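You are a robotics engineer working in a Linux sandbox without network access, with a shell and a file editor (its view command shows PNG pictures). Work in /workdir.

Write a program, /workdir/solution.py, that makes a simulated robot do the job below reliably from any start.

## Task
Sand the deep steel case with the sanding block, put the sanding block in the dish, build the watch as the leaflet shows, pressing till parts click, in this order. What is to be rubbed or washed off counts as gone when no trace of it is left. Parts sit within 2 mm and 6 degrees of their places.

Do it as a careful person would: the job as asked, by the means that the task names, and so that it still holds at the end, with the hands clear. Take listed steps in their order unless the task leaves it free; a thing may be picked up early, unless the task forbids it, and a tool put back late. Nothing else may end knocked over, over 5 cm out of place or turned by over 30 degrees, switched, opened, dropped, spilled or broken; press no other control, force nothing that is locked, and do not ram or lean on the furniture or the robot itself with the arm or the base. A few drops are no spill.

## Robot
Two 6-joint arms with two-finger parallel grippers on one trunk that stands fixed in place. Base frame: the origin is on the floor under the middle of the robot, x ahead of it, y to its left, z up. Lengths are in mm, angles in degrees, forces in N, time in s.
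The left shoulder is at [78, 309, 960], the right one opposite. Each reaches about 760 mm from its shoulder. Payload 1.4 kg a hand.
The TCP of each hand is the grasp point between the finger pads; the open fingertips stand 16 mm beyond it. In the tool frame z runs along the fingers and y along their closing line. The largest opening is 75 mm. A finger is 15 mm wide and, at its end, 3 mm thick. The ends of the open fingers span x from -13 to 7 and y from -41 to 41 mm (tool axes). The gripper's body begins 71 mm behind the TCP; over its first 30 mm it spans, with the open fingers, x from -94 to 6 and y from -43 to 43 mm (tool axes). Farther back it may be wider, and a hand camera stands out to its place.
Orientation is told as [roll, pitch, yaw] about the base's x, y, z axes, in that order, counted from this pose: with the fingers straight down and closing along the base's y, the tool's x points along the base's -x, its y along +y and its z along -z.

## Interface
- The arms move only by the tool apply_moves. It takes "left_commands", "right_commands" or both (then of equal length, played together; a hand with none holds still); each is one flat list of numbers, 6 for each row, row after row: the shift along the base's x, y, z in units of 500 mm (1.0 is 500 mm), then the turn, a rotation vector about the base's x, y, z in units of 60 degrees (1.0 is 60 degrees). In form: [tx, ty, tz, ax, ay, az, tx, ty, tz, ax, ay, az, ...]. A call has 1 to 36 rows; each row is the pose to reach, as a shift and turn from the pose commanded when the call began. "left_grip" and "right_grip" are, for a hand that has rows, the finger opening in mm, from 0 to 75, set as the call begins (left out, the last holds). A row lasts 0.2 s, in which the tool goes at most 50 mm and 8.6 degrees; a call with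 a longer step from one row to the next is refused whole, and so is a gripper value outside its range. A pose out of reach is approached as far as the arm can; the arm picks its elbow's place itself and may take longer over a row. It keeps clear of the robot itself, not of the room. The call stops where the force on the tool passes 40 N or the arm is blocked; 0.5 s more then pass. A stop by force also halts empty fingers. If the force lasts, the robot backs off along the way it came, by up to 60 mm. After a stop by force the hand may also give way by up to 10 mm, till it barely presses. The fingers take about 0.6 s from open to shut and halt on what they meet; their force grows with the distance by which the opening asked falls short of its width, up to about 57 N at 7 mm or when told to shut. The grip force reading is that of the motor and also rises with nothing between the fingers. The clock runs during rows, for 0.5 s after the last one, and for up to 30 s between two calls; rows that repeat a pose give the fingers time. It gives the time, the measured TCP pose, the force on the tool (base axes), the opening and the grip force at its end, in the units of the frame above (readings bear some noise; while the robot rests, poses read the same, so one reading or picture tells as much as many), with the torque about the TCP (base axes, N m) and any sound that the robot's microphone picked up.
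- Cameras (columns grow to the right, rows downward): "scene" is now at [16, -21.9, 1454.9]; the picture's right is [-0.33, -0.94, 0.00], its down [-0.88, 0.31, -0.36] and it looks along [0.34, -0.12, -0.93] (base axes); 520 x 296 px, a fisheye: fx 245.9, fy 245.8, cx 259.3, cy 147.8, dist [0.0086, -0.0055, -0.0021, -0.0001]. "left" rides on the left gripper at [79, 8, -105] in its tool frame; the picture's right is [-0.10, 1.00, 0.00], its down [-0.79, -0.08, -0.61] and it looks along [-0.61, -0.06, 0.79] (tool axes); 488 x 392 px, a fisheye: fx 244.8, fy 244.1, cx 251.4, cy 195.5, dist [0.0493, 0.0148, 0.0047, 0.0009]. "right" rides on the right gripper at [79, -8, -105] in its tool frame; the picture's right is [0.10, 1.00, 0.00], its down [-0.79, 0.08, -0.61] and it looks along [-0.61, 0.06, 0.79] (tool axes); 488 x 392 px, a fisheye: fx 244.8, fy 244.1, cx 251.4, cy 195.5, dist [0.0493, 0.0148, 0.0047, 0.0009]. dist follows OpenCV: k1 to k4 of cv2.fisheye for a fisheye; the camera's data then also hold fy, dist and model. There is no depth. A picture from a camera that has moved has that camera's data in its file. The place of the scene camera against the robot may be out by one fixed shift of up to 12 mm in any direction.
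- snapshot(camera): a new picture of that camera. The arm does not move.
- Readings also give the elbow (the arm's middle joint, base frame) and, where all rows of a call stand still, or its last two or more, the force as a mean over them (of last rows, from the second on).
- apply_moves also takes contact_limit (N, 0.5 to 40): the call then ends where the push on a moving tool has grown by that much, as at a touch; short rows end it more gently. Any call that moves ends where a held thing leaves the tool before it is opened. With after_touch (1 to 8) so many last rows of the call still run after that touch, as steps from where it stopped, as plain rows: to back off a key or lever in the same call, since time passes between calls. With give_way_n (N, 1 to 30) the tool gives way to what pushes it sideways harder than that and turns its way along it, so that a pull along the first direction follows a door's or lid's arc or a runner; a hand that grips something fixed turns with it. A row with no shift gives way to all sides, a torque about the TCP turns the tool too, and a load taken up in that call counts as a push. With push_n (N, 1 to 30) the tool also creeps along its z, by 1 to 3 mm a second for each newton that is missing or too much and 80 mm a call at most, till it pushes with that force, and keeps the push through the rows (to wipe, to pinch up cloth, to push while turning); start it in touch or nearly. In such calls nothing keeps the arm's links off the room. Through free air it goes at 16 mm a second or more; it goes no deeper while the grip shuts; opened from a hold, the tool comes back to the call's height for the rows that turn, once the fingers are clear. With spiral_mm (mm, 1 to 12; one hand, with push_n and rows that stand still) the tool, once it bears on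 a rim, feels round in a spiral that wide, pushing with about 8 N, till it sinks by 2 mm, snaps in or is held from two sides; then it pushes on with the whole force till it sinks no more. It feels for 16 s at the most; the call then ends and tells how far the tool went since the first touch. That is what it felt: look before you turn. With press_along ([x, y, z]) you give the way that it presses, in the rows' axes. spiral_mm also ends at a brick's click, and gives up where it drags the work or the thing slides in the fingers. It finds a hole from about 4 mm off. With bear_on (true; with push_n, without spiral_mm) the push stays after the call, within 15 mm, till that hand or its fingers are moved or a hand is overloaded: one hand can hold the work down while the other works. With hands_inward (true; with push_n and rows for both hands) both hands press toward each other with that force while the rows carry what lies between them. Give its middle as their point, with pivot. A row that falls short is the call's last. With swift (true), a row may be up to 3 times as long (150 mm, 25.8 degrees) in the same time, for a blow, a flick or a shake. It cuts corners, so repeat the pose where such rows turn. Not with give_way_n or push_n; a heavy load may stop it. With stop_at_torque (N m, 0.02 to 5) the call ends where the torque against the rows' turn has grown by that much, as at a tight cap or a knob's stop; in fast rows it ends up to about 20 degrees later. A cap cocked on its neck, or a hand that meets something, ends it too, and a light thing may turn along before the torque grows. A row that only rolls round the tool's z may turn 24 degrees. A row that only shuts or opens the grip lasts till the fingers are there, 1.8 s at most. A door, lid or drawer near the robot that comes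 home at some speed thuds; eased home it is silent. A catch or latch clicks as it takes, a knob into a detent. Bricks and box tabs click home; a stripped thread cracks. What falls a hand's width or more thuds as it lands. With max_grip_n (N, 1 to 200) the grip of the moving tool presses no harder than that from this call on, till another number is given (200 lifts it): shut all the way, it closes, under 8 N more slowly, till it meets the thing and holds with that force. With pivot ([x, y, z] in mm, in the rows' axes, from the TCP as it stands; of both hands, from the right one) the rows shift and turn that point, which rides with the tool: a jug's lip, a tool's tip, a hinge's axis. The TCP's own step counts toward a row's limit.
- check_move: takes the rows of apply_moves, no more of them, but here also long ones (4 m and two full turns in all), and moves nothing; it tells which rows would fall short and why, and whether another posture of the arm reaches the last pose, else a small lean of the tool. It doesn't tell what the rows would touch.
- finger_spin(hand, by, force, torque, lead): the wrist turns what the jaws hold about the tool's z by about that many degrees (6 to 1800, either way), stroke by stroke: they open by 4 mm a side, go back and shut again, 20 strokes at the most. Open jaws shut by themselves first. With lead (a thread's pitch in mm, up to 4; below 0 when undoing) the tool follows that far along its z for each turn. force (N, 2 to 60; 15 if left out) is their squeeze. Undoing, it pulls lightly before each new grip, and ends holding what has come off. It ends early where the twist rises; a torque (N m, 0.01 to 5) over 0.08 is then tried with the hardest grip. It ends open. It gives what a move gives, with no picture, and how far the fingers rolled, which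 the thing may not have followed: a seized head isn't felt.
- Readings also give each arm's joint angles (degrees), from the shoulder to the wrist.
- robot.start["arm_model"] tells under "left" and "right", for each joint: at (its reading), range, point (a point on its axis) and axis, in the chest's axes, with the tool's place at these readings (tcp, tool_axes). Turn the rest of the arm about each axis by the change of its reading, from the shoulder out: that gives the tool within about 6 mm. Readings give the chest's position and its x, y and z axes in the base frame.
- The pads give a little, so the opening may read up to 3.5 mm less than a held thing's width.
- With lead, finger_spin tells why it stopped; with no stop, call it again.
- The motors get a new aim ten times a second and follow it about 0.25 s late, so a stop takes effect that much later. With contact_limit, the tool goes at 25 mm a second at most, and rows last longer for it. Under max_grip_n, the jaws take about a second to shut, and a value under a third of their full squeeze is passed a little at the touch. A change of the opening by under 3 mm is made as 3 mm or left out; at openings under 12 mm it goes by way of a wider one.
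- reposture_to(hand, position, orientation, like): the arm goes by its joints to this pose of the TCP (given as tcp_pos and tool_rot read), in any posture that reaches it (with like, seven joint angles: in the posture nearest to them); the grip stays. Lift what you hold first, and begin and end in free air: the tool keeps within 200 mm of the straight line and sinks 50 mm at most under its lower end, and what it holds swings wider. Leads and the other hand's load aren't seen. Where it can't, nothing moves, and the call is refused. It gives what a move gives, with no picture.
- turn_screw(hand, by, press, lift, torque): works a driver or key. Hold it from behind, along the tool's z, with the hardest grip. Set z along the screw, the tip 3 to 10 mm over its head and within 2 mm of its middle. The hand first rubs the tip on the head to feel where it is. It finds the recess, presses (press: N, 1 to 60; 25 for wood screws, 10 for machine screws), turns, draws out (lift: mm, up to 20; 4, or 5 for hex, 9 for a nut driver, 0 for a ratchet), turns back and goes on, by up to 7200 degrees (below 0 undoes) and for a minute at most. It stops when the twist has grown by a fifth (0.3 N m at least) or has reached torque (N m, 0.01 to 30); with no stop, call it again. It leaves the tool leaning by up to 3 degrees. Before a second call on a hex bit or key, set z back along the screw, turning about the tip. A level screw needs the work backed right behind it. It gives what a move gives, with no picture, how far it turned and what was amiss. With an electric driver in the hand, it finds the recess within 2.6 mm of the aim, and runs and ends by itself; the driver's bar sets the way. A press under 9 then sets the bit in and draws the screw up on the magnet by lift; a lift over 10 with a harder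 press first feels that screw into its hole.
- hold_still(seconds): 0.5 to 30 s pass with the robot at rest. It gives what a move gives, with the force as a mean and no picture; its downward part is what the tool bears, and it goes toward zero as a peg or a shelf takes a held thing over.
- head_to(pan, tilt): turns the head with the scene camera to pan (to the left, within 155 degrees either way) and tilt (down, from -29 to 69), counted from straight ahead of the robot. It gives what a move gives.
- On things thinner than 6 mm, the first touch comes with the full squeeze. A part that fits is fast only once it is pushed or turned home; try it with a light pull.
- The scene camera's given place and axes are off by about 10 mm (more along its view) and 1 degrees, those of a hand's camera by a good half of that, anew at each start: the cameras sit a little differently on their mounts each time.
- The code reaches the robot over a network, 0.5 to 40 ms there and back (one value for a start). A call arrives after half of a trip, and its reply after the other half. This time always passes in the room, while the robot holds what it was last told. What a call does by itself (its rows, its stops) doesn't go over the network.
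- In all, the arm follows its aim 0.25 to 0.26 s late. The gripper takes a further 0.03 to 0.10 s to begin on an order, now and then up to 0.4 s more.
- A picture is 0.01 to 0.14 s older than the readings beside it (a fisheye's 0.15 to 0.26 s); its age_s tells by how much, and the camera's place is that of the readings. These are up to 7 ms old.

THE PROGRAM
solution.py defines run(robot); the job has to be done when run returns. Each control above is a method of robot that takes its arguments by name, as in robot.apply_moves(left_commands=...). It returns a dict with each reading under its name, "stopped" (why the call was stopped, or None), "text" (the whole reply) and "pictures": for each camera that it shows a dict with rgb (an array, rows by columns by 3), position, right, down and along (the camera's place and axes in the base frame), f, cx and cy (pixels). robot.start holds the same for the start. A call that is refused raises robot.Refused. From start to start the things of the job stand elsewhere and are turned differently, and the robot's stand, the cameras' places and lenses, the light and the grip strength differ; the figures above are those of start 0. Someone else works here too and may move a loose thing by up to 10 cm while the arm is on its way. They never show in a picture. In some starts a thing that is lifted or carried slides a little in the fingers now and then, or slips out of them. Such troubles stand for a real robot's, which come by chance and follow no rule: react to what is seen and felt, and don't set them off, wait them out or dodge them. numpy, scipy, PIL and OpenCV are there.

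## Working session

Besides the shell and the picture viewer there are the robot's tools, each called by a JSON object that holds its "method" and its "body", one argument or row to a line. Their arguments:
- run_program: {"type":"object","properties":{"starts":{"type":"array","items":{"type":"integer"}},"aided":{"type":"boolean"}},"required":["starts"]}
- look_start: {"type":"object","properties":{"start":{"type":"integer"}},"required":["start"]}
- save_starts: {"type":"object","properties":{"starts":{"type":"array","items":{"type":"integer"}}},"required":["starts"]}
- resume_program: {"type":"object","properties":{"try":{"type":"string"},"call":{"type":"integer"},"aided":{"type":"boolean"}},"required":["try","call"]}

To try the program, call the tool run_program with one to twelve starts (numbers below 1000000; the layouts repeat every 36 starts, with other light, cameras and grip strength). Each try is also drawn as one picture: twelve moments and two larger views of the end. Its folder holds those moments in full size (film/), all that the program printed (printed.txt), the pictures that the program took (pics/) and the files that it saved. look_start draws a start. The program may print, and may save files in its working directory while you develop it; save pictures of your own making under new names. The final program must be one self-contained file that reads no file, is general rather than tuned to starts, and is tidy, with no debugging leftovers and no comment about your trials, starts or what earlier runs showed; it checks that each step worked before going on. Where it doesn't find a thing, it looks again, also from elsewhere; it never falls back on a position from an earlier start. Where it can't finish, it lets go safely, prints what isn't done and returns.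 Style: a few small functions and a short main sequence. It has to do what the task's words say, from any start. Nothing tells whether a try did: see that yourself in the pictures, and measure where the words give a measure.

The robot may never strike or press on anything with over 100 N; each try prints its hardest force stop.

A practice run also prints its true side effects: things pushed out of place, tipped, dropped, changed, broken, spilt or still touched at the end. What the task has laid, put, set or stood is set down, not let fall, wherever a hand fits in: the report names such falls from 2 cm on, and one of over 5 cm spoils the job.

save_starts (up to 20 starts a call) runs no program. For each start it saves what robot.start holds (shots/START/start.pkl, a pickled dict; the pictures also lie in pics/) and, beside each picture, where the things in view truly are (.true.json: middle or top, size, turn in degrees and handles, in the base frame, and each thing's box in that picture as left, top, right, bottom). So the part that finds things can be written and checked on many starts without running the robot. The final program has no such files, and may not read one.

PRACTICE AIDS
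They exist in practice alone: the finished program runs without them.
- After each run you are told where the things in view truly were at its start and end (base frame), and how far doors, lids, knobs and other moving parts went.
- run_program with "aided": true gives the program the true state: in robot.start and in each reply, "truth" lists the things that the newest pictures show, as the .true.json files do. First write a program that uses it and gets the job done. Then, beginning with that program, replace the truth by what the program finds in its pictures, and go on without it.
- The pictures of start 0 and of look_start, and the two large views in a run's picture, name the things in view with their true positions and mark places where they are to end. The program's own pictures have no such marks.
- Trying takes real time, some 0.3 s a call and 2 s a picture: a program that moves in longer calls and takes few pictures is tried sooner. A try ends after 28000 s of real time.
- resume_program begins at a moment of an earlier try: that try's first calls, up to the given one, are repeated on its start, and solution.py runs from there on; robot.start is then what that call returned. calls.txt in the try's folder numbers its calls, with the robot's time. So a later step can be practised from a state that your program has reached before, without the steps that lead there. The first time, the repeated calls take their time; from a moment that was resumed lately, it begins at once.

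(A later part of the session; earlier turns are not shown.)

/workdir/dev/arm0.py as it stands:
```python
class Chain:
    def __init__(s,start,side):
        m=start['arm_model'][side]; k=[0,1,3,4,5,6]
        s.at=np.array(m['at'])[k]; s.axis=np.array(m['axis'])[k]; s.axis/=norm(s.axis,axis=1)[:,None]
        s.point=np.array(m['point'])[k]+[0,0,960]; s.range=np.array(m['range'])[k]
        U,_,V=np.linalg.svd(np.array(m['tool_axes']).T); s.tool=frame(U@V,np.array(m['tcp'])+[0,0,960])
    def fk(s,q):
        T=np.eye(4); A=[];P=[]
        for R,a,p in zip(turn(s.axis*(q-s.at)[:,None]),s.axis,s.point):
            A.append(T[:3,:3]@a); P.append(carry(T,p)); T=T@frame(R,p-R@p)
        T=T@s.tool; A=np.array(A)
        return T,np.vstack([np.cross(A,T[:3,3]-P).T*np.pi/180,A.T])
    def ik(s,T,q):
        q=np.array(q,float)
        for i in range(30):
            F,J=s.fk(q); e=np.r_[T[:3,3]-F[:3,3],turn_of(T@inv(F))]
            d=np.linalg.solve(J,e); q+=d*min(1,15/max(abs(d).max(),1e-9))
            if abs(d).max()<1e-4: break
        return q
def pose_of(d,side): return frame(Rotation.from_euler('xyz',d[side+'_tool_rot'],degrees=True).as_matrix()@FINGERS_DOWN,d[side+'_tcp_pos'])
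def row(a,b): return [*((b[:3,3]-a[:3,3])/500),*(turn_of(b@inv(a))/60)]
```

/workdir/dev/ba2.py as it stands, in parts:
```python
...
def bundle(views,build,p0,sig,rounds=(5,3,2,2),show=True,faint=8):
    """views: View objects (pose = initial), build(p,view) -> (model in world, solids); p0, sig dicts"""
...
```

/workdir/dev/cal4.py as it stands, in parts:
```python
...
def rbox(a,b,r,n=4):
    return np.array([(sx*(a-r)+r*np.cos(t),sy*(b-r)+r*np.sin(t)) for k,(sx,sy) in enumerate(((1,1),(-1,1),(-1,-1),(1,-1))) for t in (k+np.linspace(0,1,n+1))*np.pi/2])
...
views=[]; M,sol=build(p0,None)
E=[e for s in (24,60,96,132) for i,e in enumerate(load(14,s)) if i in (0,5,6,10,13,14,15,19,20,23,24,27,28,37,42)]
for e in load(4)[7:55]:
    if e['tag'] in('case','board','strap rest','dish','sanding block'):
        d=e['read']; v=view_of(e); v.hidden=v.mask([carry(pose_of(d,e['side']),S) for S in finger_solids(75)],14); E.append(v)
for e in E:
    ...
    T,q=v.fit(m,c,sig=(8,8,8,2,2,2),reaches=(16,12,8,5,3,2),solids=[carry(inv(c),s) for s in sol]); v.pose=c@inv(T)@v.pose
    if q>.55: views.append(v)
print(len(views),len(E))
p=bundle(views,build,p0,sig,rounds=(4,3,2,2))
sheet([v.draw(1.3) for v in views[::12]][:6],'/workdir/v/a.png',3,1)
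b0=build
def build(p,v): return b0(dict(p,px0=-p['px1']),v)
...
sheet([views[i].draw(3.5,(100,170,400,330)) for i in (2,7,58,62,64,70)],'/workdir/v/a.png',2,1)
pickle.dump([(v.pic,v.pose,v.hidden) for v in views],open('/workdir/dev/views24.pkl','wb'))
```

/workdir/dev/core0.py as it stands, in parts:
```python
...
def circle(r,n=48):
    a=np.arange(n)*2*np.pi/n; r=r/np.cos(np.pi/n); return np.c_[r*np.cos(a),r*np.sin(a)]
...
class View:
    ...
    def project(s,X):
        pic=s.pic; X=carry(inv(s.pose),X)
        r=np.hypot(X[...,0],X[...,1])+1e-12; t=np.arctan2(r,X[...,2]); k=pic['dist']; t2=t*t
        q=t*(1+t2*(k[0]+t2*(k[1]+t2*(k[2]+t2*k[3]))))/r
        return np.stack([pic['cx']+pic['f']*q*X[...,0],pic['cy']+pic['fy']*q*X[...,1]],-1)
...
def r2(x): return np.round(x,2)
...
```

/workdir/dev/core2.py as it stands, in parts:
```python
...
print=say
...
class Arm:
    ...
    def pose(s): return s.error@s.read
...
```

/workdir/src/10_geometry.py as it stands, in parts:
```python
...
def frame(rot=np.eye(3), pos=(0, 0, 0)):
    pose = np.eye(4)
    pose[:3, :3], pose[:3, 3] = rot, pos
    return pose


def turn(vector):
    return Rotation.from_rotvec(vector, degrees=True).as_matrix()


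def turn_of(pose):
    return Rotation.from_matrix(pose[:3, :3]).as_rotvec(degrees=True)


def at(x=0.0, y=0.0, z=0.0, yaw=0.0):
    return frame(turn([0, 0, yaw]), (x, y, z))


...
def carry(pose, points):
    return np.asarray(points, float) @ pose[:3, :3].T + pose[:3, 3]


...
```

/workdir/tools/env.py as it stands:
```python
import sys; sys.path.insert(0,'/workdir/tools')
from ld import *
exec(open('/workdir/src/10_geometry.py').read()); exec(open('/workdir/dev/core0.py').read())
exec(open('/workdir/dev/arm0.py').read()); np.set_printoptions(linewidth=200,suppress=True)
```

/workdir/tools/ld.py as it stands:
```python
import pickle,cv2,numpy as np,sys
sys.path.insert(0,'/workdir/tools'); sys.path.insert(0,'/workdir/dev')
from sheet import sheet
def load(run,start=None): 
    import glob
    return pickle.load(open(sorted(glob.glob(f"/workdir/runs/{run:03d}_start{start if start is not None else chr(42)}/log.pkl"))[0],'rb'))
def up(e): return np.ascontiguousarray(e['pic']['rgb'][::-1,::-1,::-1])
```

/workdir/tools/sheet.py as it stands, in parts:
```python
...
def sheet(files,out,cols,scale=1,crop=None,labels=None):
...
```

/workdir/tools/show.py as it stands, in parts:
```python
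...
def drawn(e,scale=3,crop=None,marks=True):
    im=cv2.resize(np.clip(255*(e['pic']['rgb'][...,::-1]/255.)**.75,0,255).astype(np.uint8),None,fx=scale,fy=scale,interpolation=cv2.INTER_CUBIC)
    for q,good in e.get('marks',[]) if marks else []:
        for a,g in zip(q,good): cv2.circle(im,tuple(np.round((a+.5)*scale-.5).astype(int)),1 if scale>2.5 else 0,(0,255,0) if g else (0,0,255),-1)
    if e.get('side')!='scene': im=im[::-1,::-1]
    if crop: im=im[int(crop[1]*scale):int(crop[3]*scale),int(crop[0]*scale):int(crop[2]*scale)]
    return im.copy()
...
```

View /workdir/v/a.png

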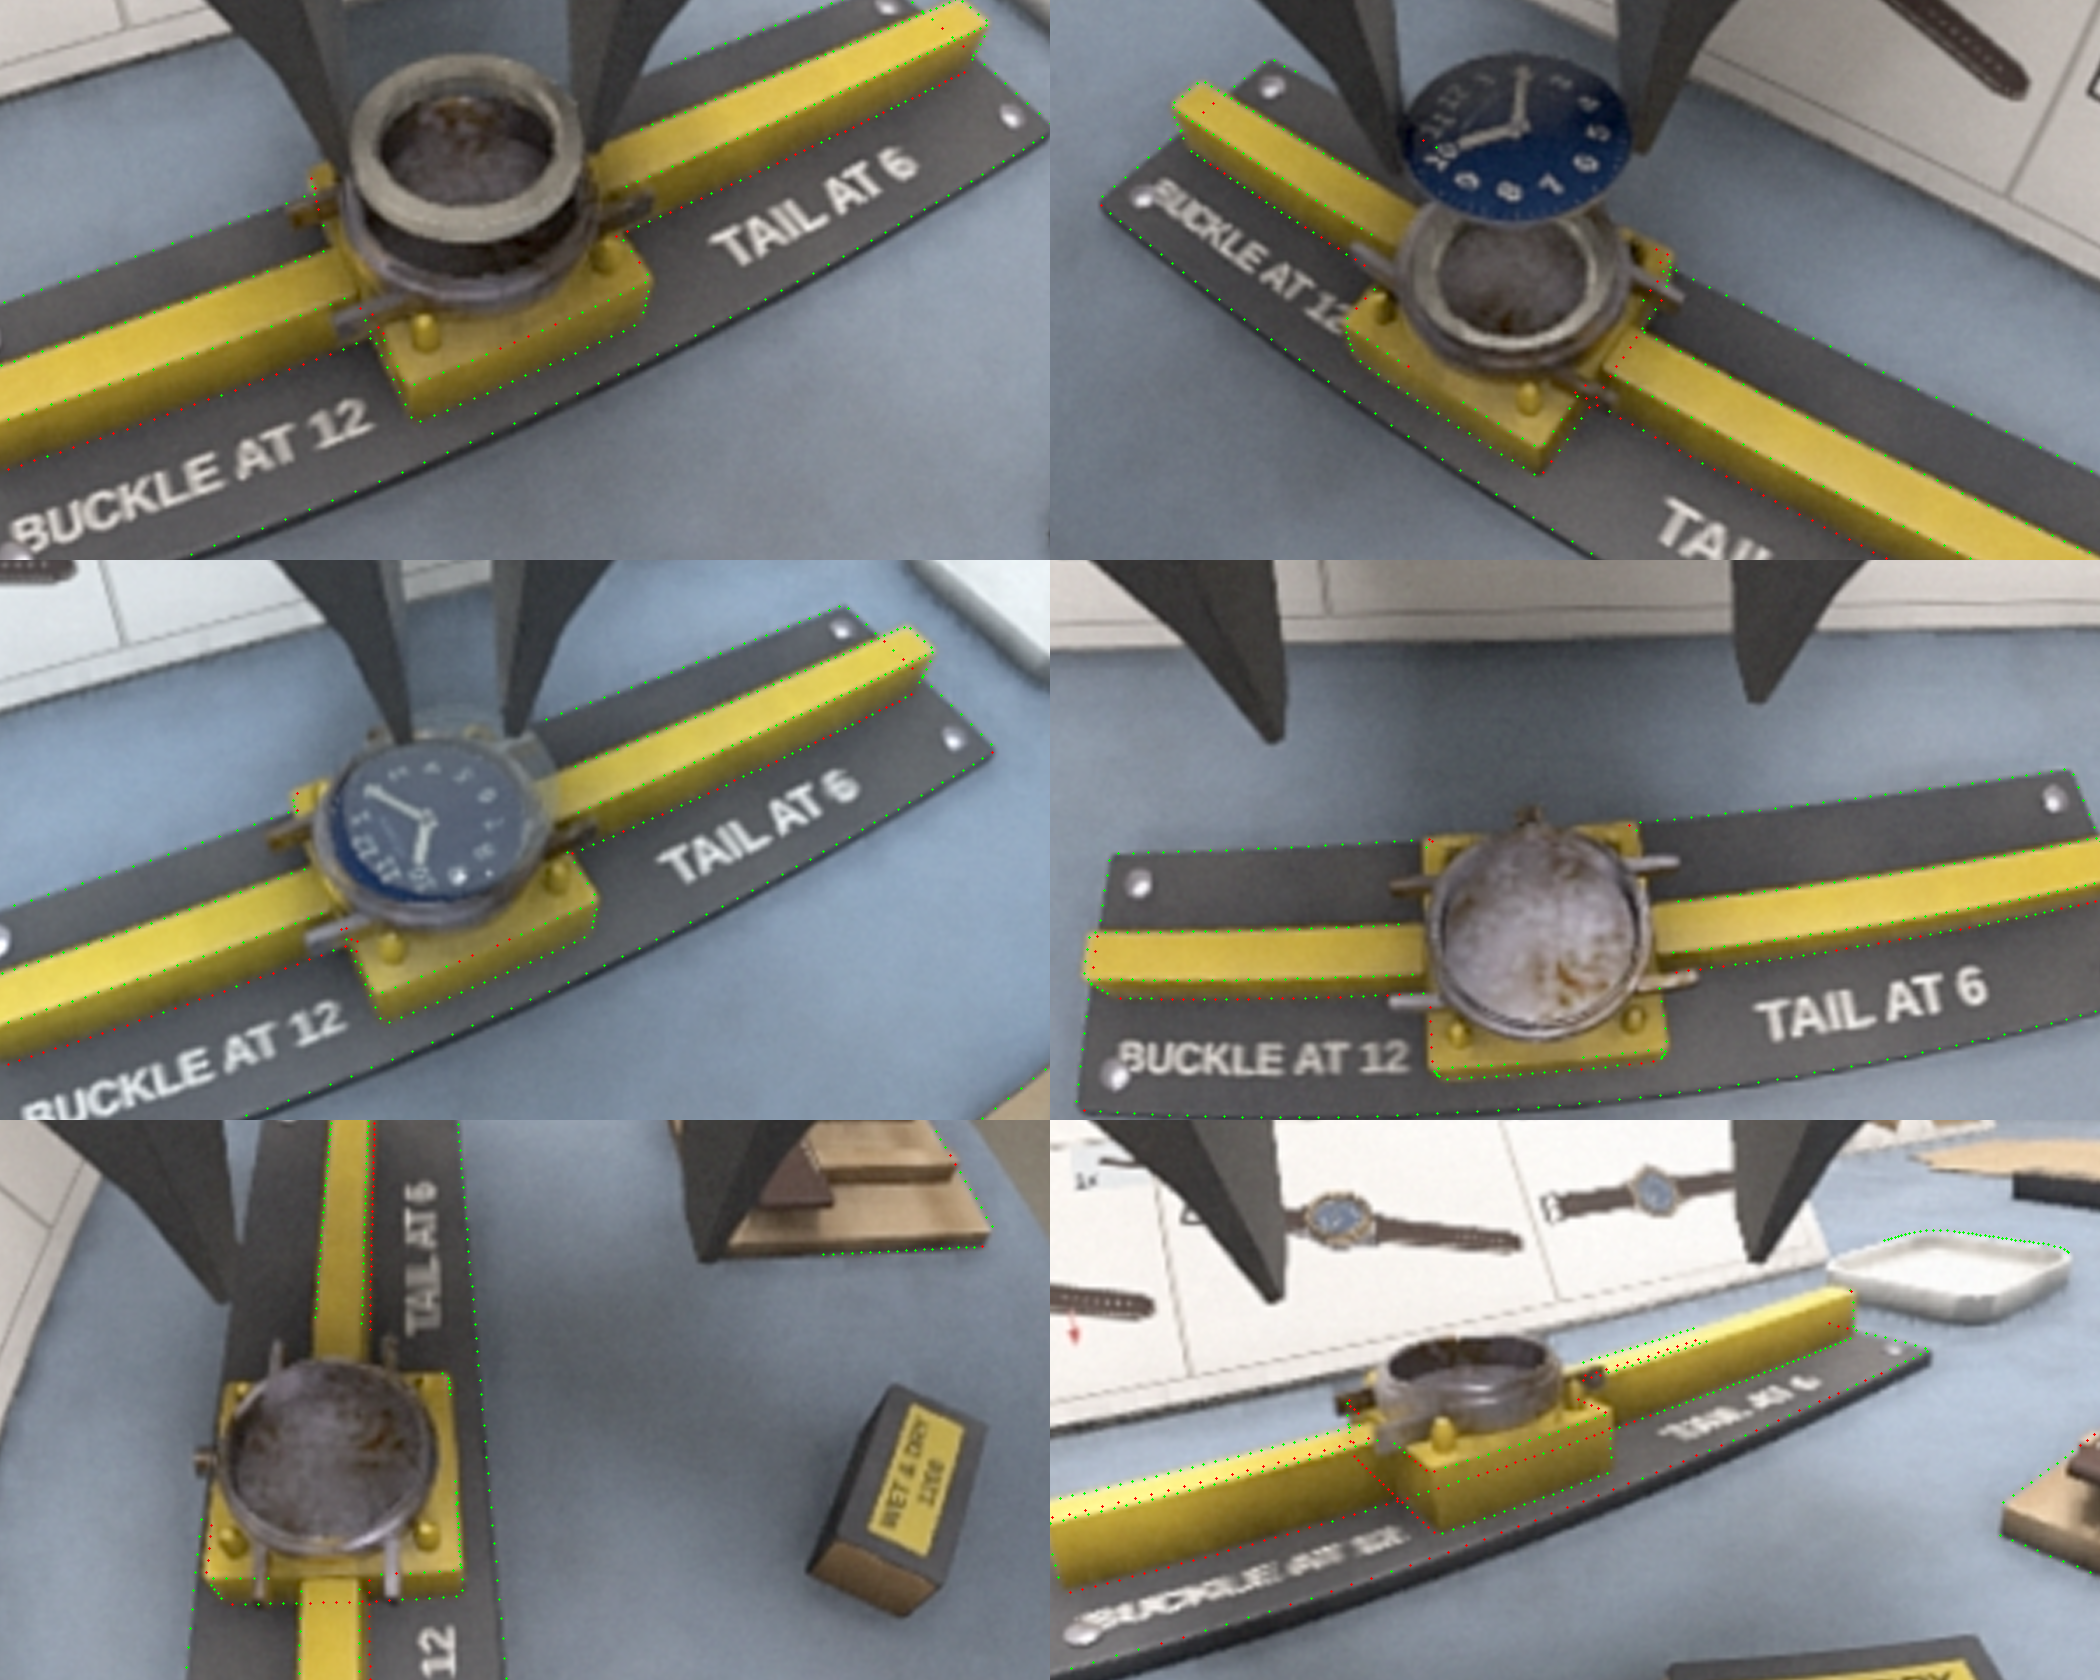

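```bash
cd /workdir
cat > /tmp/a.py <<'EOF'
import json,glob,numpy as np
for s in range(36):
    T={}
    for f in glob.glob(f'/workdir/shots/{s}/pics/*.true.json'):
        for t in json.load(open(f))['things']:
            if 'centre' in t: T[t['name']]=t
    def f(n,yaw=True):
        t=T.get(n)
        if not t: return '-'.ljust(24)
        x,y,z=t['centre']; l=np.hypot(x-60,y-300); r=np.hypot(x-60,y+300)
        return f"{x:3.0f},{y:4.0f}{'' if not yaw else '/%4.0f'%t['yaw']} {'L' if l<r else 'R'}{min(l,r):3.0f}"+(f"z{z-740:.0f}t{t['tilt']}" if 'strap' in n and n!='strap rest' else '')
    c=T['deep steel case']['centre']
    print(f'{s:2d}',f"{c[0]:3.0f},{c[1]:4.0f} L{np.hypot(c[0]-62,c[1]-300):3.0f} R{np.hypot(c[0]-62,c[1]+300):3.0f}",'|',f('watch parts board'),'|',f('sanding block'),'|',f('dish'),'|',f('buckle strap').ljust(24),'|',f('tail strap'))
EOF
echo "case | board | block | dish | buckle | tail"; python /tmp/a.py
```

```text
case | board | block | dish | buckle | tail
 0 572,-100 L648 R548 | 500,  86/-104 L489 | 484, -87/  72 R474 | 580,-325/ -90 R521 | 493,-167/-165 R453z2t0   | 463,-286/-111 R403z19t0
 1 422,-100 L538 R412 | 297,  37/ -81 L354 | 537, 124/  71 L508 | 430,-325/ -90 R371 | 259,-229/-101 R211z19t0  | 314,-246/ -89 R260z19t0
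 2 522,   0 L549 R549 | 403, 149/ -83 L375 | 527, 132/-154 L496 | 530,-225/ -90 R476 | 348, -33/  80 R393z2t0   | 428,-255/ -87 R371z19t0
 3 572,  50 L568 R619 | -                        | 475,  43/ 116 L488 | 567,-165/  16 R525 | 451,-238/ -69 R396z7t7   | 457,-152/ -77 R424z19t0
 4 522,-100 L610 R502 | 414,  97/ -93 L408 | 355,-197/-165 R312 | 530,-325/ -90 R471 | 355,-288/   7 R295z13t27 | 428,-305/ -90 R368z19t0
 5 422, -50 L502 R438 | 387, 125/ -76 L371 | 347, -32/ -97 R393 | 420,-249/   4 R364 | 247, -89/ 179 R282z2t0   | 312,-166/ -94 R285z19t0
 6 422, 100 L412 R538 | 358, 304/-122 L298 | 354,  69/  73 L374 | 430,-125/ -90 R409 | 237, -81/  96 R282z8t10  | 322, -91/-122 R335z19t0
 7 522,-100 L610 R502 | 385,   6/ -90 L438 | 433,-191/ -21 R389 | 530,-325/ -90 R471 | 339,-326/ -86 R280z2t0   | 440,-309/ -81 R380z19t0
 8 472, -50 L539 R480 | 383, 177/ -88 L346 | 316, -62/ -97 R350 | 465,-259/  71 R407 | 383, -67/ -80 R398z2t0   | 355,-251/ -83 R299z19t0
 9 472,  50 L480 R539 | 380, 276/ -75 L321 | 366, 153/ -59 L339 | 480,-175/ -90 R438 | 427,-199/  97 R381z2t0   | 362, -67/-111 R381z19t0
10 472, -50 L539 R480 | 386, 155/ -58 L357 | 356, -46/ -24 R390 | 480,-275/ -90 R421 | 330,-105/   5 R333z10t0  | 391,-152/ -82 R363z19t0
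11 522, -50 L578 R524 | 521, 176/ -89 L477 | 579,-115/ 168 R551 | 530,-275/ -90 R471 | 367,-204/ -69 R322z19t0  | 404,-238/-102 R350z19t0
12 472,   0 L508 R508 | 455, 185/ -98 L411 | 324, -40/  22 R371 | 480,-225/ -90 R427 | 305,-131/ -32 R298z19t0  | 362,-152/ -79 R336z19t0
13 472, -50 L539 R480 | 419, 180/ -75 L379 | 343, -87/ 130 R354 | 475,-262/  38 R417 | 419,-332/ -97 R360z2t0   | 374,-263/ -90 R316z19t0
14 472,   0 L508 R508 | 350, 176/ -90 L315 | 344,  -4/ -68 R410 | 480,-225/ -90 R427 | 435,-121/ -50 R416z8t0   | 366,-200/ -83 R322z19t0
15 472,  50 L480 R539 | 455, 226/ -93 L402 | 324, -31/  71 R377 | 480,-175/ -90 R438 | 372,  36/ 164 L409z2t0   | 373,-201/ -79 R328z19t0
16 472, -50 L539 R480 | 480, 155/ -61 L444 | 320, 189/ 125 L283 | 480,-275/ -90 R421 | 303,-333/-177 R245z2t0   | 392,-186/ -89 R351z19t0
17 572,   0 L592 R592 | 518, 191/ -57 L471 | 510,  44/ 124 L518 | 580,-225/ -90 R525 | 466, -45/-137 R479z2t0   | 467,-240/ -64 R411z19t0
18 472, -50 L539 R480 | 358,  92/-114 L363 | 348,-130/-142 R334 | 480,-275/ -90 R421 | 303,-244/  73 R249z2t0   | 370,-294/-107 R310z19t0
19 572, -50 L619 R568 | 487, 167/-104 L447 | 384, -10/  52 R435 | 580,-275/ -90 R521 | 481, -12/ 128 R510z2t0   | 455,-183/ -81 R412z19t0
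20 472,  50 L480 R539 | 369, 259/-127 L312 | 354,  -3/  40 R418 | 462,-198/ -84 R415 | 481,-122/-131 R457z12t8  | 369,-174/ -83 R334z19t0
21 472,   0 L508 R508 | 364, 204/ -67 L319 | 490,-168/-176 R450 | 343,  50/ 165 L378 | 404,-157/-108 R373z2t0   | 471,-279/-103 R412z19t0
22 572,  50 L568 R619 | 468, 204/ -93 L419 | 491,  33/ 103 L507 | 580,-175/ -90 R535 | 404,-131/  11 R383z15t19 | 475,-106/ -63 R458z19t0
23 472,   0 L508 R508 | 469, 227/-103 L415 | 313,  18/-117 L379 | 513,-209/-109 R462 | 496,-202/  37 R447z12t11 | 386,-137/ -93 R364z19t0
24 472, 100 L456 R573 | 374, 285/-120 L314 | 349, 115/-127 L343 | 480,-125/ -90 R455 | 321,-181/  14 R287z2t0   | 347, -25/ -92 R397z19t0
25 522,   0 L549 R549 | 402, 225/-107 L350 | 441, -62/ -70 R449 | 530,-225/ -90 R476 | 342, -31/ 118 R390z2t0   | 410,-175/ -99 R372z19t0
26 472,  50 L480 R539 | 385, 240/ -93 L330 | 398, -48/ 109 R422 | 480,-175/ -90 R438 | 308, -23/  -2 R372z2t0   | 369,-161/ -75 R339z19t0
27 572,  50 L568 R619 | 452, 252/ -98 L395 | 451,  82/  67 L448 | 580,-175/ -90 R535 | 451, -55/-179 R461z2t0   | 457,-155/ -95 R423z19t0
28 522, -50 L578 R524 | 445, 133/ -71 L420 | 380, -42/ -71 R411 | 530,-275/ -90 R471 | 401,-140/ -82 R377z2t0   | 408,-245/ -76 R352z19t0
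29 472,  50 L480 R539 | 440, 262/ -82 L382 | 365,  54/ -28 L392 | 480,-175/ -90 R438 | 461,-130/-173 R436z16t0  | 343,-136/ -90 R327z19t0
30 522, -50 L578 R524 | 404, 127/ -95 L385 | 550, 212/-146 L498 | 530,-275/ -90 R471 | 436, -19/ -89 R469z2t0   | 426,-171/ -64 R388z19t0
31 422, 100 L412 R538 | 340, 288/ -91 L280 | 295, 171/  47 L268 | 426, -95/-165 R420 | 262,  28/ 125 L339z15t18 | 331, -18/ -88 R391z19t0
32 422,-100 L538 R412 | 381,  97/ -70 L380 | 280,-110/-155 R291 | 430,-325/ -90 R371 | 217,-399/ 179 R186z2t0   | 316,-329/-101 R258z19t0
33 422,  50 L438 R502 | 327, 191/ -94 L288 | 287, -17/ 163 R363 | 430,-175/ -90 R391 | 381,-145/  90 R356z9t44  | 312,-162/ -95 R287z19t0
34 472, -50 L539 R480 | 380, 124/ -89 L365 | 388, -50/-174 R412 | 480,-275/ -90 R421 | 375,-335/  27 R317z2t0   | 358,-176/ -73 R323z19t0
35 522, 100 L502 R610 | 532, 304/-105 L472 | 436,  54/  78 L449 | 530,-125/ -90 R502 | 316, -74/-111 R341z2t0   | 413,-167/ -88 R377z19t0
```

```bash
cd /workdir; cat > dev/cal5.py <<'EOF'
src=open('/workdir/dev/cal4.py').read().split('b0=build')[0].replace("if q>.55: views.append(v)","v.e=e\n    if q>.55: views.append(v)").replace("E.append(v)","v.src=e; E.append(v)").replace("E=[e for","E=[dict(e,start=s) for").replace("(0,5,6,10,13,14,15,19,20,23,24,27,28,37,42)","(0,1,5,6,10,13,14,15,19,20,23,24,27,28,29,33,34,37,38,42,43,47,48,51,52)")
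exec(src)
out=[]
for v in views:
    if isinstance(v.e,View): e=v.src; out.append(dict(run=4,start=24,side=e['side'],tag=e['tag'],read=pose_of(e['read'],e['side']),pose=v.pose,pic=v.pic,hidden=v.hidden,n=len(v.r)))
    else: e=v.e; out.append(dict(run=14,start=e['start'],side=e['side'],tag=e['tag'],read=e['read'],pose=v.pose,pic=v.pic,hidden=v.hidden,mount=e['mount'],n=len(v.r)))
pickle.dump(out,open('/workdir/dev/views24.pkl','wb'))
EOF
python dev/cal5.py; cat > /tmp/b.py <<'EOF'
exec(open('/workdir/tools/env.py').read())
from scipy.optimize import least_squares
O=pickle.load(open('/workdir/dev/views24.pkl','rb'))
st=pickle.load(open('/workdir/shots/24/start.pkl','rb')); print(st['arm_model']['left']['range'],st['arm_model']['right']['range']); ch=Chain(st,'left')
for s in (24,60,96,132):
    V=[o for o in O if o['start']==s and o['side']=='left' and o['n']>150]; mount=V[0]['mount']
    for o in V:
        q0=ch.at.copy(); q0[0]=0; q0[1:4]=(50,60,60); q0[5]=0; o['q']=ch.ik(o['read'],q0); o['true']=o['pose']@inv(mount)
    def res(x,mode):
        R=[]
        for o in V:
            if mode=='rigid': T=frame(turn(x[3:6]),x[:3])@at(-400,-150,-780); T=at(400,150,780)@T@o['read']
            else:
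                d=x[:6].copy()
                if mode!='joint':
                    P,J=ch.fk(o['q']); d[1:5]+=x[9:13]*np.degrees(J[2,1:5])/300
                T=at(*x[6:9])@ch.fk(o['q']+d)[0]
            R.append(np.r_[T[:3,3]-o['true'][:3,3],2*turn_of(T@inv(o['true']))])
        return np.r_[np.ravel(R),x*.05,x[6:9]*(.05 if mode=='free' else 3)]
    for mode in ('rigid','joint','sag','free'):
        r=least_squares(res,np.zeros(13),args=(mode,)); R=r.fun[:6*len(V)].reshape(-1,6)
        print(s,len(V),mode,'rms',r2(R.std(0)/[1,1,1,2,2,2]),r2(r.x))
EOF
python /tmp/b.py
```

```text
130 136
med res 0.11 hx=470.35(0.17) hy=99.94(0.16) hyaw=0.08(0.05) px0=-32.20(0.03) px1=30.43(0.03) py0=-144.09(0.13) py1=104.52(0.09) pz=5.98(0.05) bx=24.82(0.02) by=22.74(0.02) bz=20.61(0.05) rx=5.38(0.01) ry0=-138.08(0.13) ry1=98.16(0.09) rz=20.79(0.05) ox=373.87(0.25) oy=286.23(0.24) oyaw=-119.83(0.05) oa=67.59(0.06) ob=59.99(0.06) oz=6.82(0.03) dx=479.73(0.23) dy=-125.01(0.23) dyaw=-89.77(0.08) da=44.78(0.08) db=39.38(0.05) dr=16.96(0.15) dz=14.59(0.09) sx=324.92(0.18) sy=-25.86(0.19) syaw=-92.26(0.05) sa=59.74(0.07) sb=44.72(0.05) sz=7.75(0.08)
[[-148.0, 173.0], [-88.0, 118.0], [0.0, 0.0], [2.0, 175.0], [-88.0, 88.0], [2.0, 178.0], [-118.0, 118.0]] [[-148.0, 173.0], [-88.0, 118.0], [0.0, 0.0], [2.0, 175.0], [-88.0, 88.0], [2.0, 178.0], [-118.0, 118.0]]
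24 53 rigid rms [1.15 1.37 1.2  0.39 0.39 0.19] [ 0.4   1.94  0.22  0.84 -0.15  0.99  0.    0.    0.    0.    0.    0.    0.  ]
24 53 joint rms [0.89 0.78 0.75 0.15 0.29 0.13] [ 0.11 -0.09  0.24  0.14  1.39  1.35  0.8  -0.91  0.73  0.    0.    0.    0.  ]
24 53 sag rms [0.75 0.76 0.64 0.15 0.29 0.13] [ 0.1  -0.74  0.56  0.21  1.38  1.35  0.82 -0.98  0.31 -0.44  0.44 -1.37  0.26]
24 53 free rms [0.6  0.72 0.6  0.13 0.25 0.13] [ 0.09 -0.66  0.67 -0.28  1.42  1.32  2.56 -1.87  2.59 -0.34 -0.3  -0.16 -0.18]
60 24 rigid rms [0.9  1.01 0.9  0.15 0.14 0.08] [ 0.03  1.31  0.86  1.02 -0.32  1.02  0.    0.    0.    0.    0.    0.    0.  ]
60 24 joint rms [0.46 0.7  0.63 0.14 0.18 0.08] [ 0.19 -0.07 -0.1   0.43  1.47  1.48  0.15 -0.27  0.22  0.    0.    0.    0.  ]
60 24 sag rms [0.39 0.68 0.37 0.09 0.14 0.08] [ 0.21 -1.16  0.87  0.47  1.43  1.48  0.16 -0.16 -0.   -0.78  1.35  0.11 -2.83]
60 24 free rms [0.35 0.58 0.39 0.12 0.08 0.08] [ 0.34 -2.33  1.51  0.33  1.5   1.61  3.15 -0.2  -1.64 -1.1   1.01  0.87 -0.8 ]
96 25 rigid rms [0.52 0.96 0.71 0.16 0.2  0.08] [ 0.33  1.65  0.47  0.84 -0.18  0.86  0.    0.    0.    0.    0.    0.    0.  ]
96 25 joint rms [0.49 0.64 0.53 0.16 0.12 0.08] [ 0.07 -0.01 -0.08  0.32  1.19  1.1   0.21 -0.29  0.24  0.    0.    0.    0.  ]
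96 25 sag rms [0.33 0.64 0.36 0.12 0.1  0.08] [ 0.09 -0.87  0.93  0.42  1.16  1.09  0.16 -0.12  0.02 -0.67  1.57  1.41 -1.61]
96 25 free rms [0.31 0.54 0.27 0.15 0.08 0.08] [ 0.31 -1.04  1.24 -0.37  1.22  1.3   3.46  0.48  1.79 -0.47  0.33  2.66 -0.13]
132 25 rigid rms [1.05 1.14 0.74 0.17 0.16 0.1 ] [ 0.27  1.23  0.64  0.95 -0.31  1.05  0.    0.    0.    0.    0.    0.    0.  ]
132 25 joint rms [0.46 0.61 0.64 0.18 0.16 0.12] [ 0.17 -0.04 -0.1   0.34  1.38  1.59  0.12 -0.18  0.25  0.    0.    0.    0.  ]
132 25 sag rms [0.37 0.59 0.36 0.1  0.13 0.12] [ 0.19 -1.1   0.78  0.35  1.35  1.6   0.14 -0.06  0.   -0.75  1.2   0.59 -3.07]
132 25 free rms [0.4  0.44 0.34 0.12 0.1  0.12] [ 0.52 -2.06  1.64 -0.08  1.41  1.92  3.95  1.29 -0.33 -0.96  0.85  1.22 -1.93]
```

```bash
cd /workdir
cat > tools/orth.py <<'EOF'
def orth(v,T,hx,hy,s=8,grid=5):
    X,Y=np.meshgrid(np.arange(-hx,hx+1e-6,1/s),np.arange(hy,-hy-1e-6,-1/s)); uv=v.project(carry(T,np.stack([X,Y,0*X],-1))).astype(np.float32)
    im=np.clip(255*(np.maximum(cv2.remap(v.rgb,uv[...,0],uv[...,1],cv2.INTER_CUBIC),0)[...,::-1]/255.)**.75,0,255).astype(np.uint8).copy()
    if grid:
        for x in np.arange(-(hx//grid)*grid,hx+1,grid):
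            for y in np.arange(-(hy//grid)*grid,hy+1,grid): cv2.circle(im,(int((x+hx)*s),int((hy-y)*s)),2 if x==0 or y==0 else 1,(0,0,255) if x%10==0 and y%10==0 else (0,255,0),-1)
    return im
def V24():
    out=[]
    for o in pickle.load(open('/workdir/dev/views24.pkl','rb')):
        v=View(o['pic'],o['pose']); v.hidden=o['hidden']; v.o=o; out.append(v)
    return out
def best(views,T,n,up=0):
    def sc(v):
        d=T[:3,3]-v.pose[:3,3]; uv=v.project(carry(T,[[0,0,0],[20,0,0],[-20,0,0]])).astype(int)
        if not all(5<u<480 and 5<w<385 and not v.hidden[w,u] for u,w in uv): return 1e9
        return norm(d)*(norm(d)/-d[2])**up
    return sorted(views,key=sc)[:n]
EOF
cat > /tmp/b.py <<'EOF'
exec(open('/workdir/tools/env.py').read()); exec(open('/workdir/tools/orth.py').read())
V=V24(); ims=[]
for T in (at(347,-25.8,761,-92),at(321,-181,744,14)):
    ims+=[orth(v,T,62,17,7) for v in best(V,T,2,1)]
T=at(349,115,762,-127); ims+=[np.hstack([orth(v,T,31,17,7) for v in best(V,T,4,1)[k:k+2]]) for k in (0,2)]
T=at(470.35,99.94,773.3); V4=[v for v in V if v.o['run']==4]; ims+=[np.hstack([orth(v,T,31,34,7) for v in best(V4,T,4,1)[k:k+2]]) for k in (0,2)]
w=max(i.shape[1] for i in ims); ims=[cv2.copyMakeBorder(i,0,4,0,w-i.shape[1],0) for i in ims]
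cv2.imwrite('/workdir/v/a.png',np.hstack([np.vstack(ims[0::2]),np.vstack(ims[1::2])]))
EOF
python /tmp/b.py
```

```text
(no output)
```

View /workdir/v/a.png

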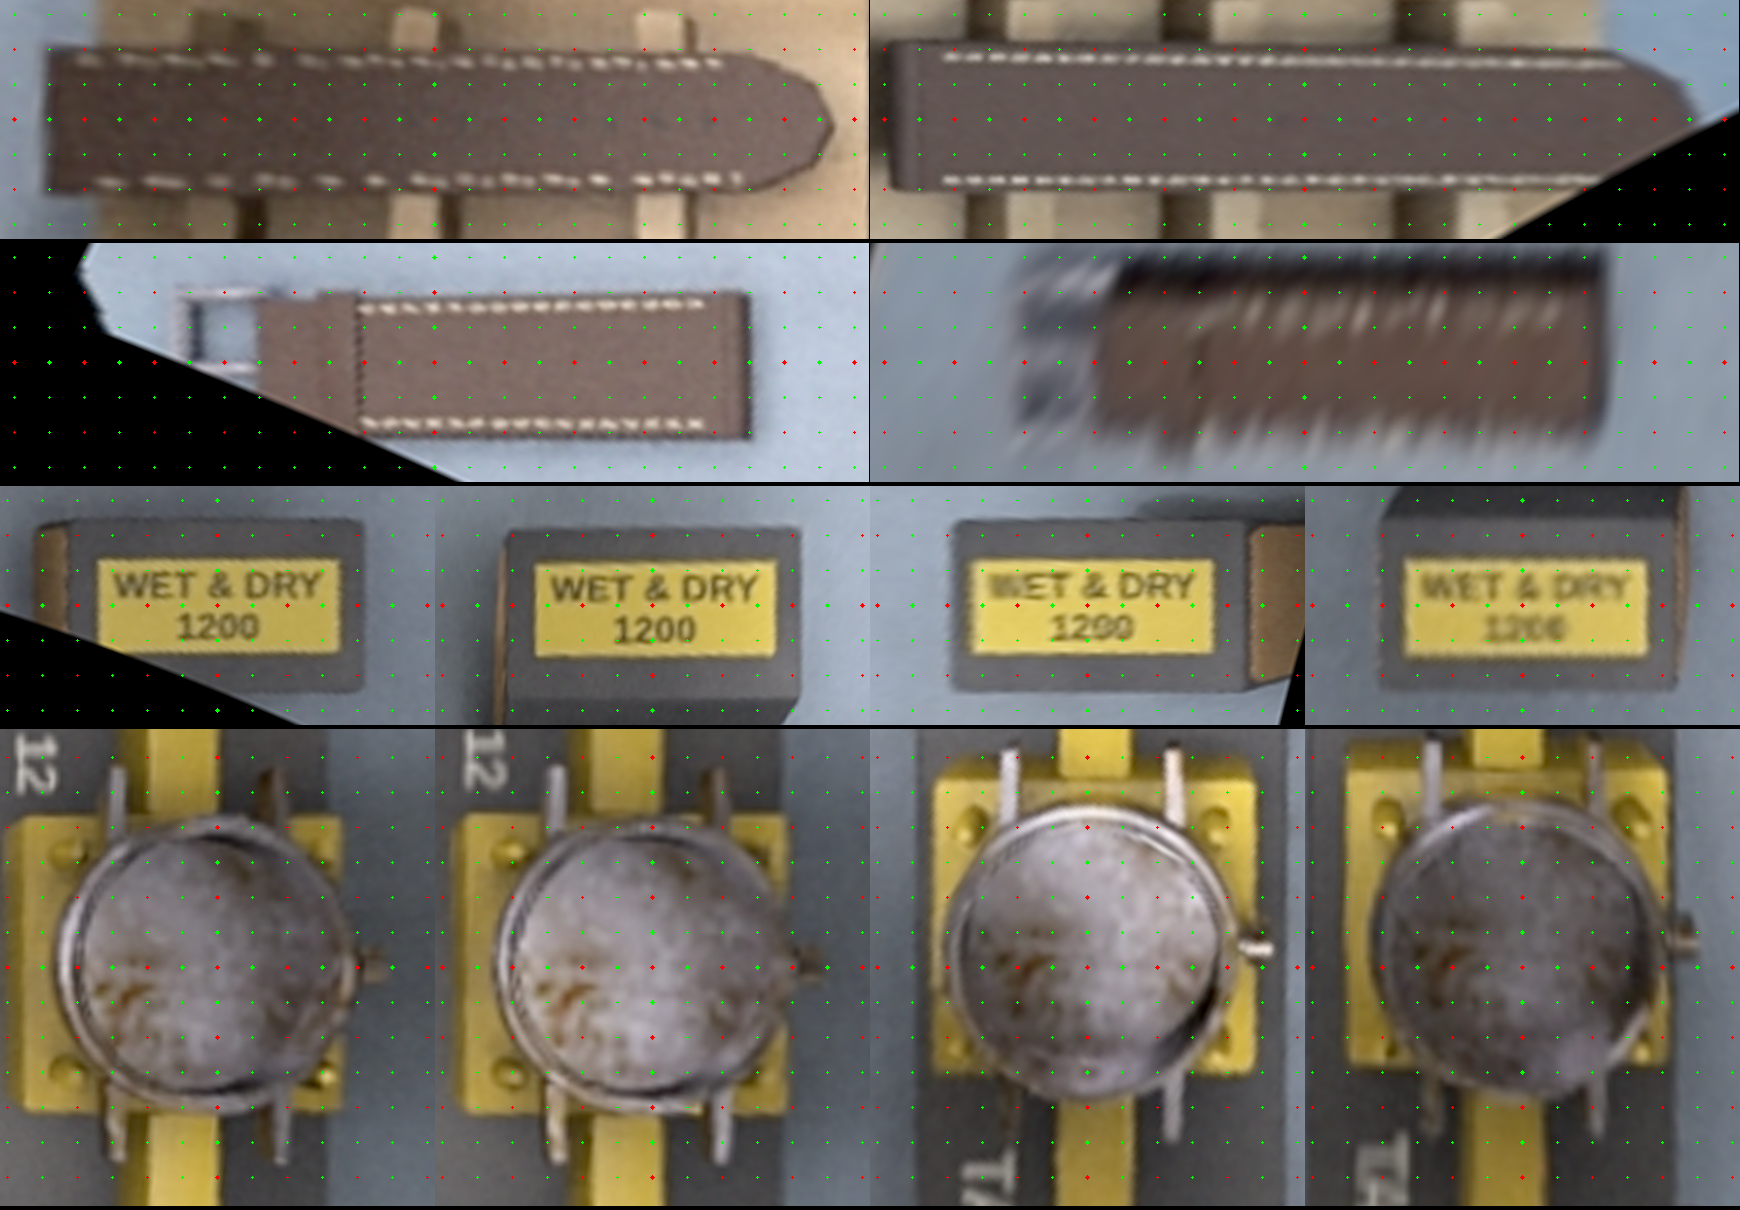

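```bash
cd /workdir
cat dev/kin.py; python - <<'EOF'
import pickle,numpy as np
np.set_printoptions(suppress=True,linewidth=200)
for s in (24,3):
    st=pickle.load(open(f'shots/{s}/start.pkl','rb'))
    for side in ('left','right')[:1+(s==3)]:
        m=st['arm_model'][side]; print(side,{k:v for k,v in m.items() if k!='range'})
print(list(st)); print(st['pictures']['scene'].keys())
EOF
```

```text
import numpy as np
from scipy.spatial.transform import Rotation as Rot
R0=np.diag([-1.,1,-1])
def tool(az,pitch): return Rot.from_euler('yz',[-pitch,az],degrees=True).as_matrix()@R0
def ik(side,p,R):
    B=np.array([60,300*side,960.])
    W=p-166.6*R[:,2]-44*R[:,0]
    a=np.arctan2(W[1]-B[1],W[0]-B[0]); e=np.array([np.cos(a),np.sin(a),0]); n=np.array([-e[1],e[0],0])
    u=R[:,2]-n*(R[:,2]@n); u/=np.linalg.norm(u)
    J=W-74*u-B-20*e
    d=np.linalg.norm(J)
    el=np.degrees(np.arctan2(J[2],J@e))
    c=np.clip((d*d+252.2**2-264**2)/(2*d*252.2),-1,1)
    fore=el-np.degrees(np.arccos(c))
    j5=fore-np.degrees(np.arctan2(u[2],u@e))-14
    ax6=np.cross(u,n)*-1
    ax6=ax6*np.sign(ax6@e) if abs(ax6@e)>1e-6 else ax6
    j7=np.degrees(np.arctan2(np.cross(ax6,-R[:,0])@-R[:,2],ax6@-R[:,0]))
    return d,j5,j7
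if __name__=='__main__':
    print('pitch \\ rel az');print('    ',*[f'{a:5d}' for a in range(0,151,15)])
    for th in range(-40,45,5):
        row=[]
        for az in range(0,151,15):
            best=0
            for r in range(400,720,2):
                d,j5,j7=ik(1,np.array([60+r,300,775.]),tool(az,th))
                if d<508 and abs(j5)<86 and abs(j7)<115: best=r
            row.append(best)
        print(f'{th:4d}',*[f'{a:5d}' for a in row])
left {'at': [16.59, 14.02, 0.0, 89.94, 76.09, 89.84, 16.6], 'point': [[60.0, 300.0, -40.9], [79.2, 294.3, 0.0], [79.2, 294.3, 0.0], [140.4, 276.0, 256.1], [382.2, 204.0, 255.3], [420.0, 192.7, 181.3], [382.1, 203.9, 146.0]], 'axis': [[0.0, 0.0, -1.0], [0.2856, 0.9583, 0.0], [0.0, 0.0, 0.0], [0.2856, 0.9583, 0.0], [0.2856, 0.9583, 0.0], [0.9584, -0.2856, -0.0007], [0.0014, 0.0024, 1.0]], 'slides': [False, False, False, False, False, False, False], 'tcp': [337.9, 203.6, 15.1], 'tool_axes': [[-1.0, 0.0, 0.0014], [0.0, 1.0, -0.0024], [-0.0014, -0.0024, -1.0]]}
left {'at': [-37.19, 4.65, 0.0, 90.96, 83.88, 90.66, -37.21], 'point': [[60.0, 300.0, -40.9], [75.9, 312.1, 0.0], [75.9, 312.1, 0.0], [93.0, 325.0, 263.1], [291.9, 475.9, 298.9], [323.9, 500.2, 225.3], [292.4, 476.9, 189.6]], 'axis': [[0.0, 0.0, -1.0], [-0.6045, 0.7966, 0.0], [0.0, 0.0, 0.0], [-0.6045, 0.7966, 0.0], [-0.6045, 0.7966, 0.0], [0.7966, 0.6044, 0.009], [-0.0002, -0.0146, 0.9999]], 'slides': [False, False, False, False, False, False, False], 'tcp': [248.4, 478.8, 58.6], 'tool_axes': [[-1.0, 0.0003, -0.0001], [0.0003, 0.9999, 0.0146], [0.0002, 0.0146, -0.9999]]}
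right {'at': [41.46, 11.52, 0.0, 87.64, 80.67, 89.66, 41.5], 'point': [[60.0, -300.0, -40.9], [75.0, -286.7, 0.0], [75.0, -286.7, 0.0], [114.5, -251.8, 258.7], [302.9, -85.4, 278.9], [332.7, -59.1, 205.0], [303.0, -85.0, 169.6]], 'axis': [[0.0, 0.0, 1.0], [-0.662, 0.7495, 0.0], [0.0, 0.0, 0.0], [-0.662, 0.7495, 0.0], [-0.662, 0.7495, 0.0], [-0.7495, -0.662, -0.0029], [-0.0017, 0.0063, -1.0]], 'slides': [False, False, False, False, False, False, False], 'tcp': [258.8, -84.2, 38.7], 'tool_axes': [[-1.0, 0.0008, 0.0017], [0.0008, 1.0, 0.0063], [-0.0017, 0.0063, -1.0]]}
['stopped', 'text', 'clock', 'left_tcp_pos', 'left_tool_rot', 'left_wrist_force', 'left_moment', 'left_grip_width', 'left_grasp_force', 'left_joint angles', 'left_elbow', 'right_tcp_pos', 'right_tool_rot', 'right_wrist_force', 'right_moment', 'right_grip_width', 'right_grasp_force', 'right_joint angles', 'right_elbow', 'chest position', 'chest axes', 'head pan, tilt', 'pictures', 'arm_model']
dict_keys(['position', 'right', 'down', 'along', 'f', 'cx', 'cy', 'fy', 'dist', 'model', 'age_s', 'rgb'])
```

```bash
cd /workdir; python - <<'EOF'
import sys; sys.path.insert(0,'tools')
from show import *
ims=[];lab=[]
for s,idx in ((24,(29,32,34,35,41)),(96,(29,32,34,36,48)),(132,(30,33,35,37,55))):
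    L=load(14,s)
    for i in idx: ims.append(drawn(L[i],3.2,(175,170,300,290),False)); lab.append(f"{s} {i} {L[i]['tag']}")
sheet(ims,'v/a.png',5,1,labels=lab)
EOF
```

```text
(no output)
```

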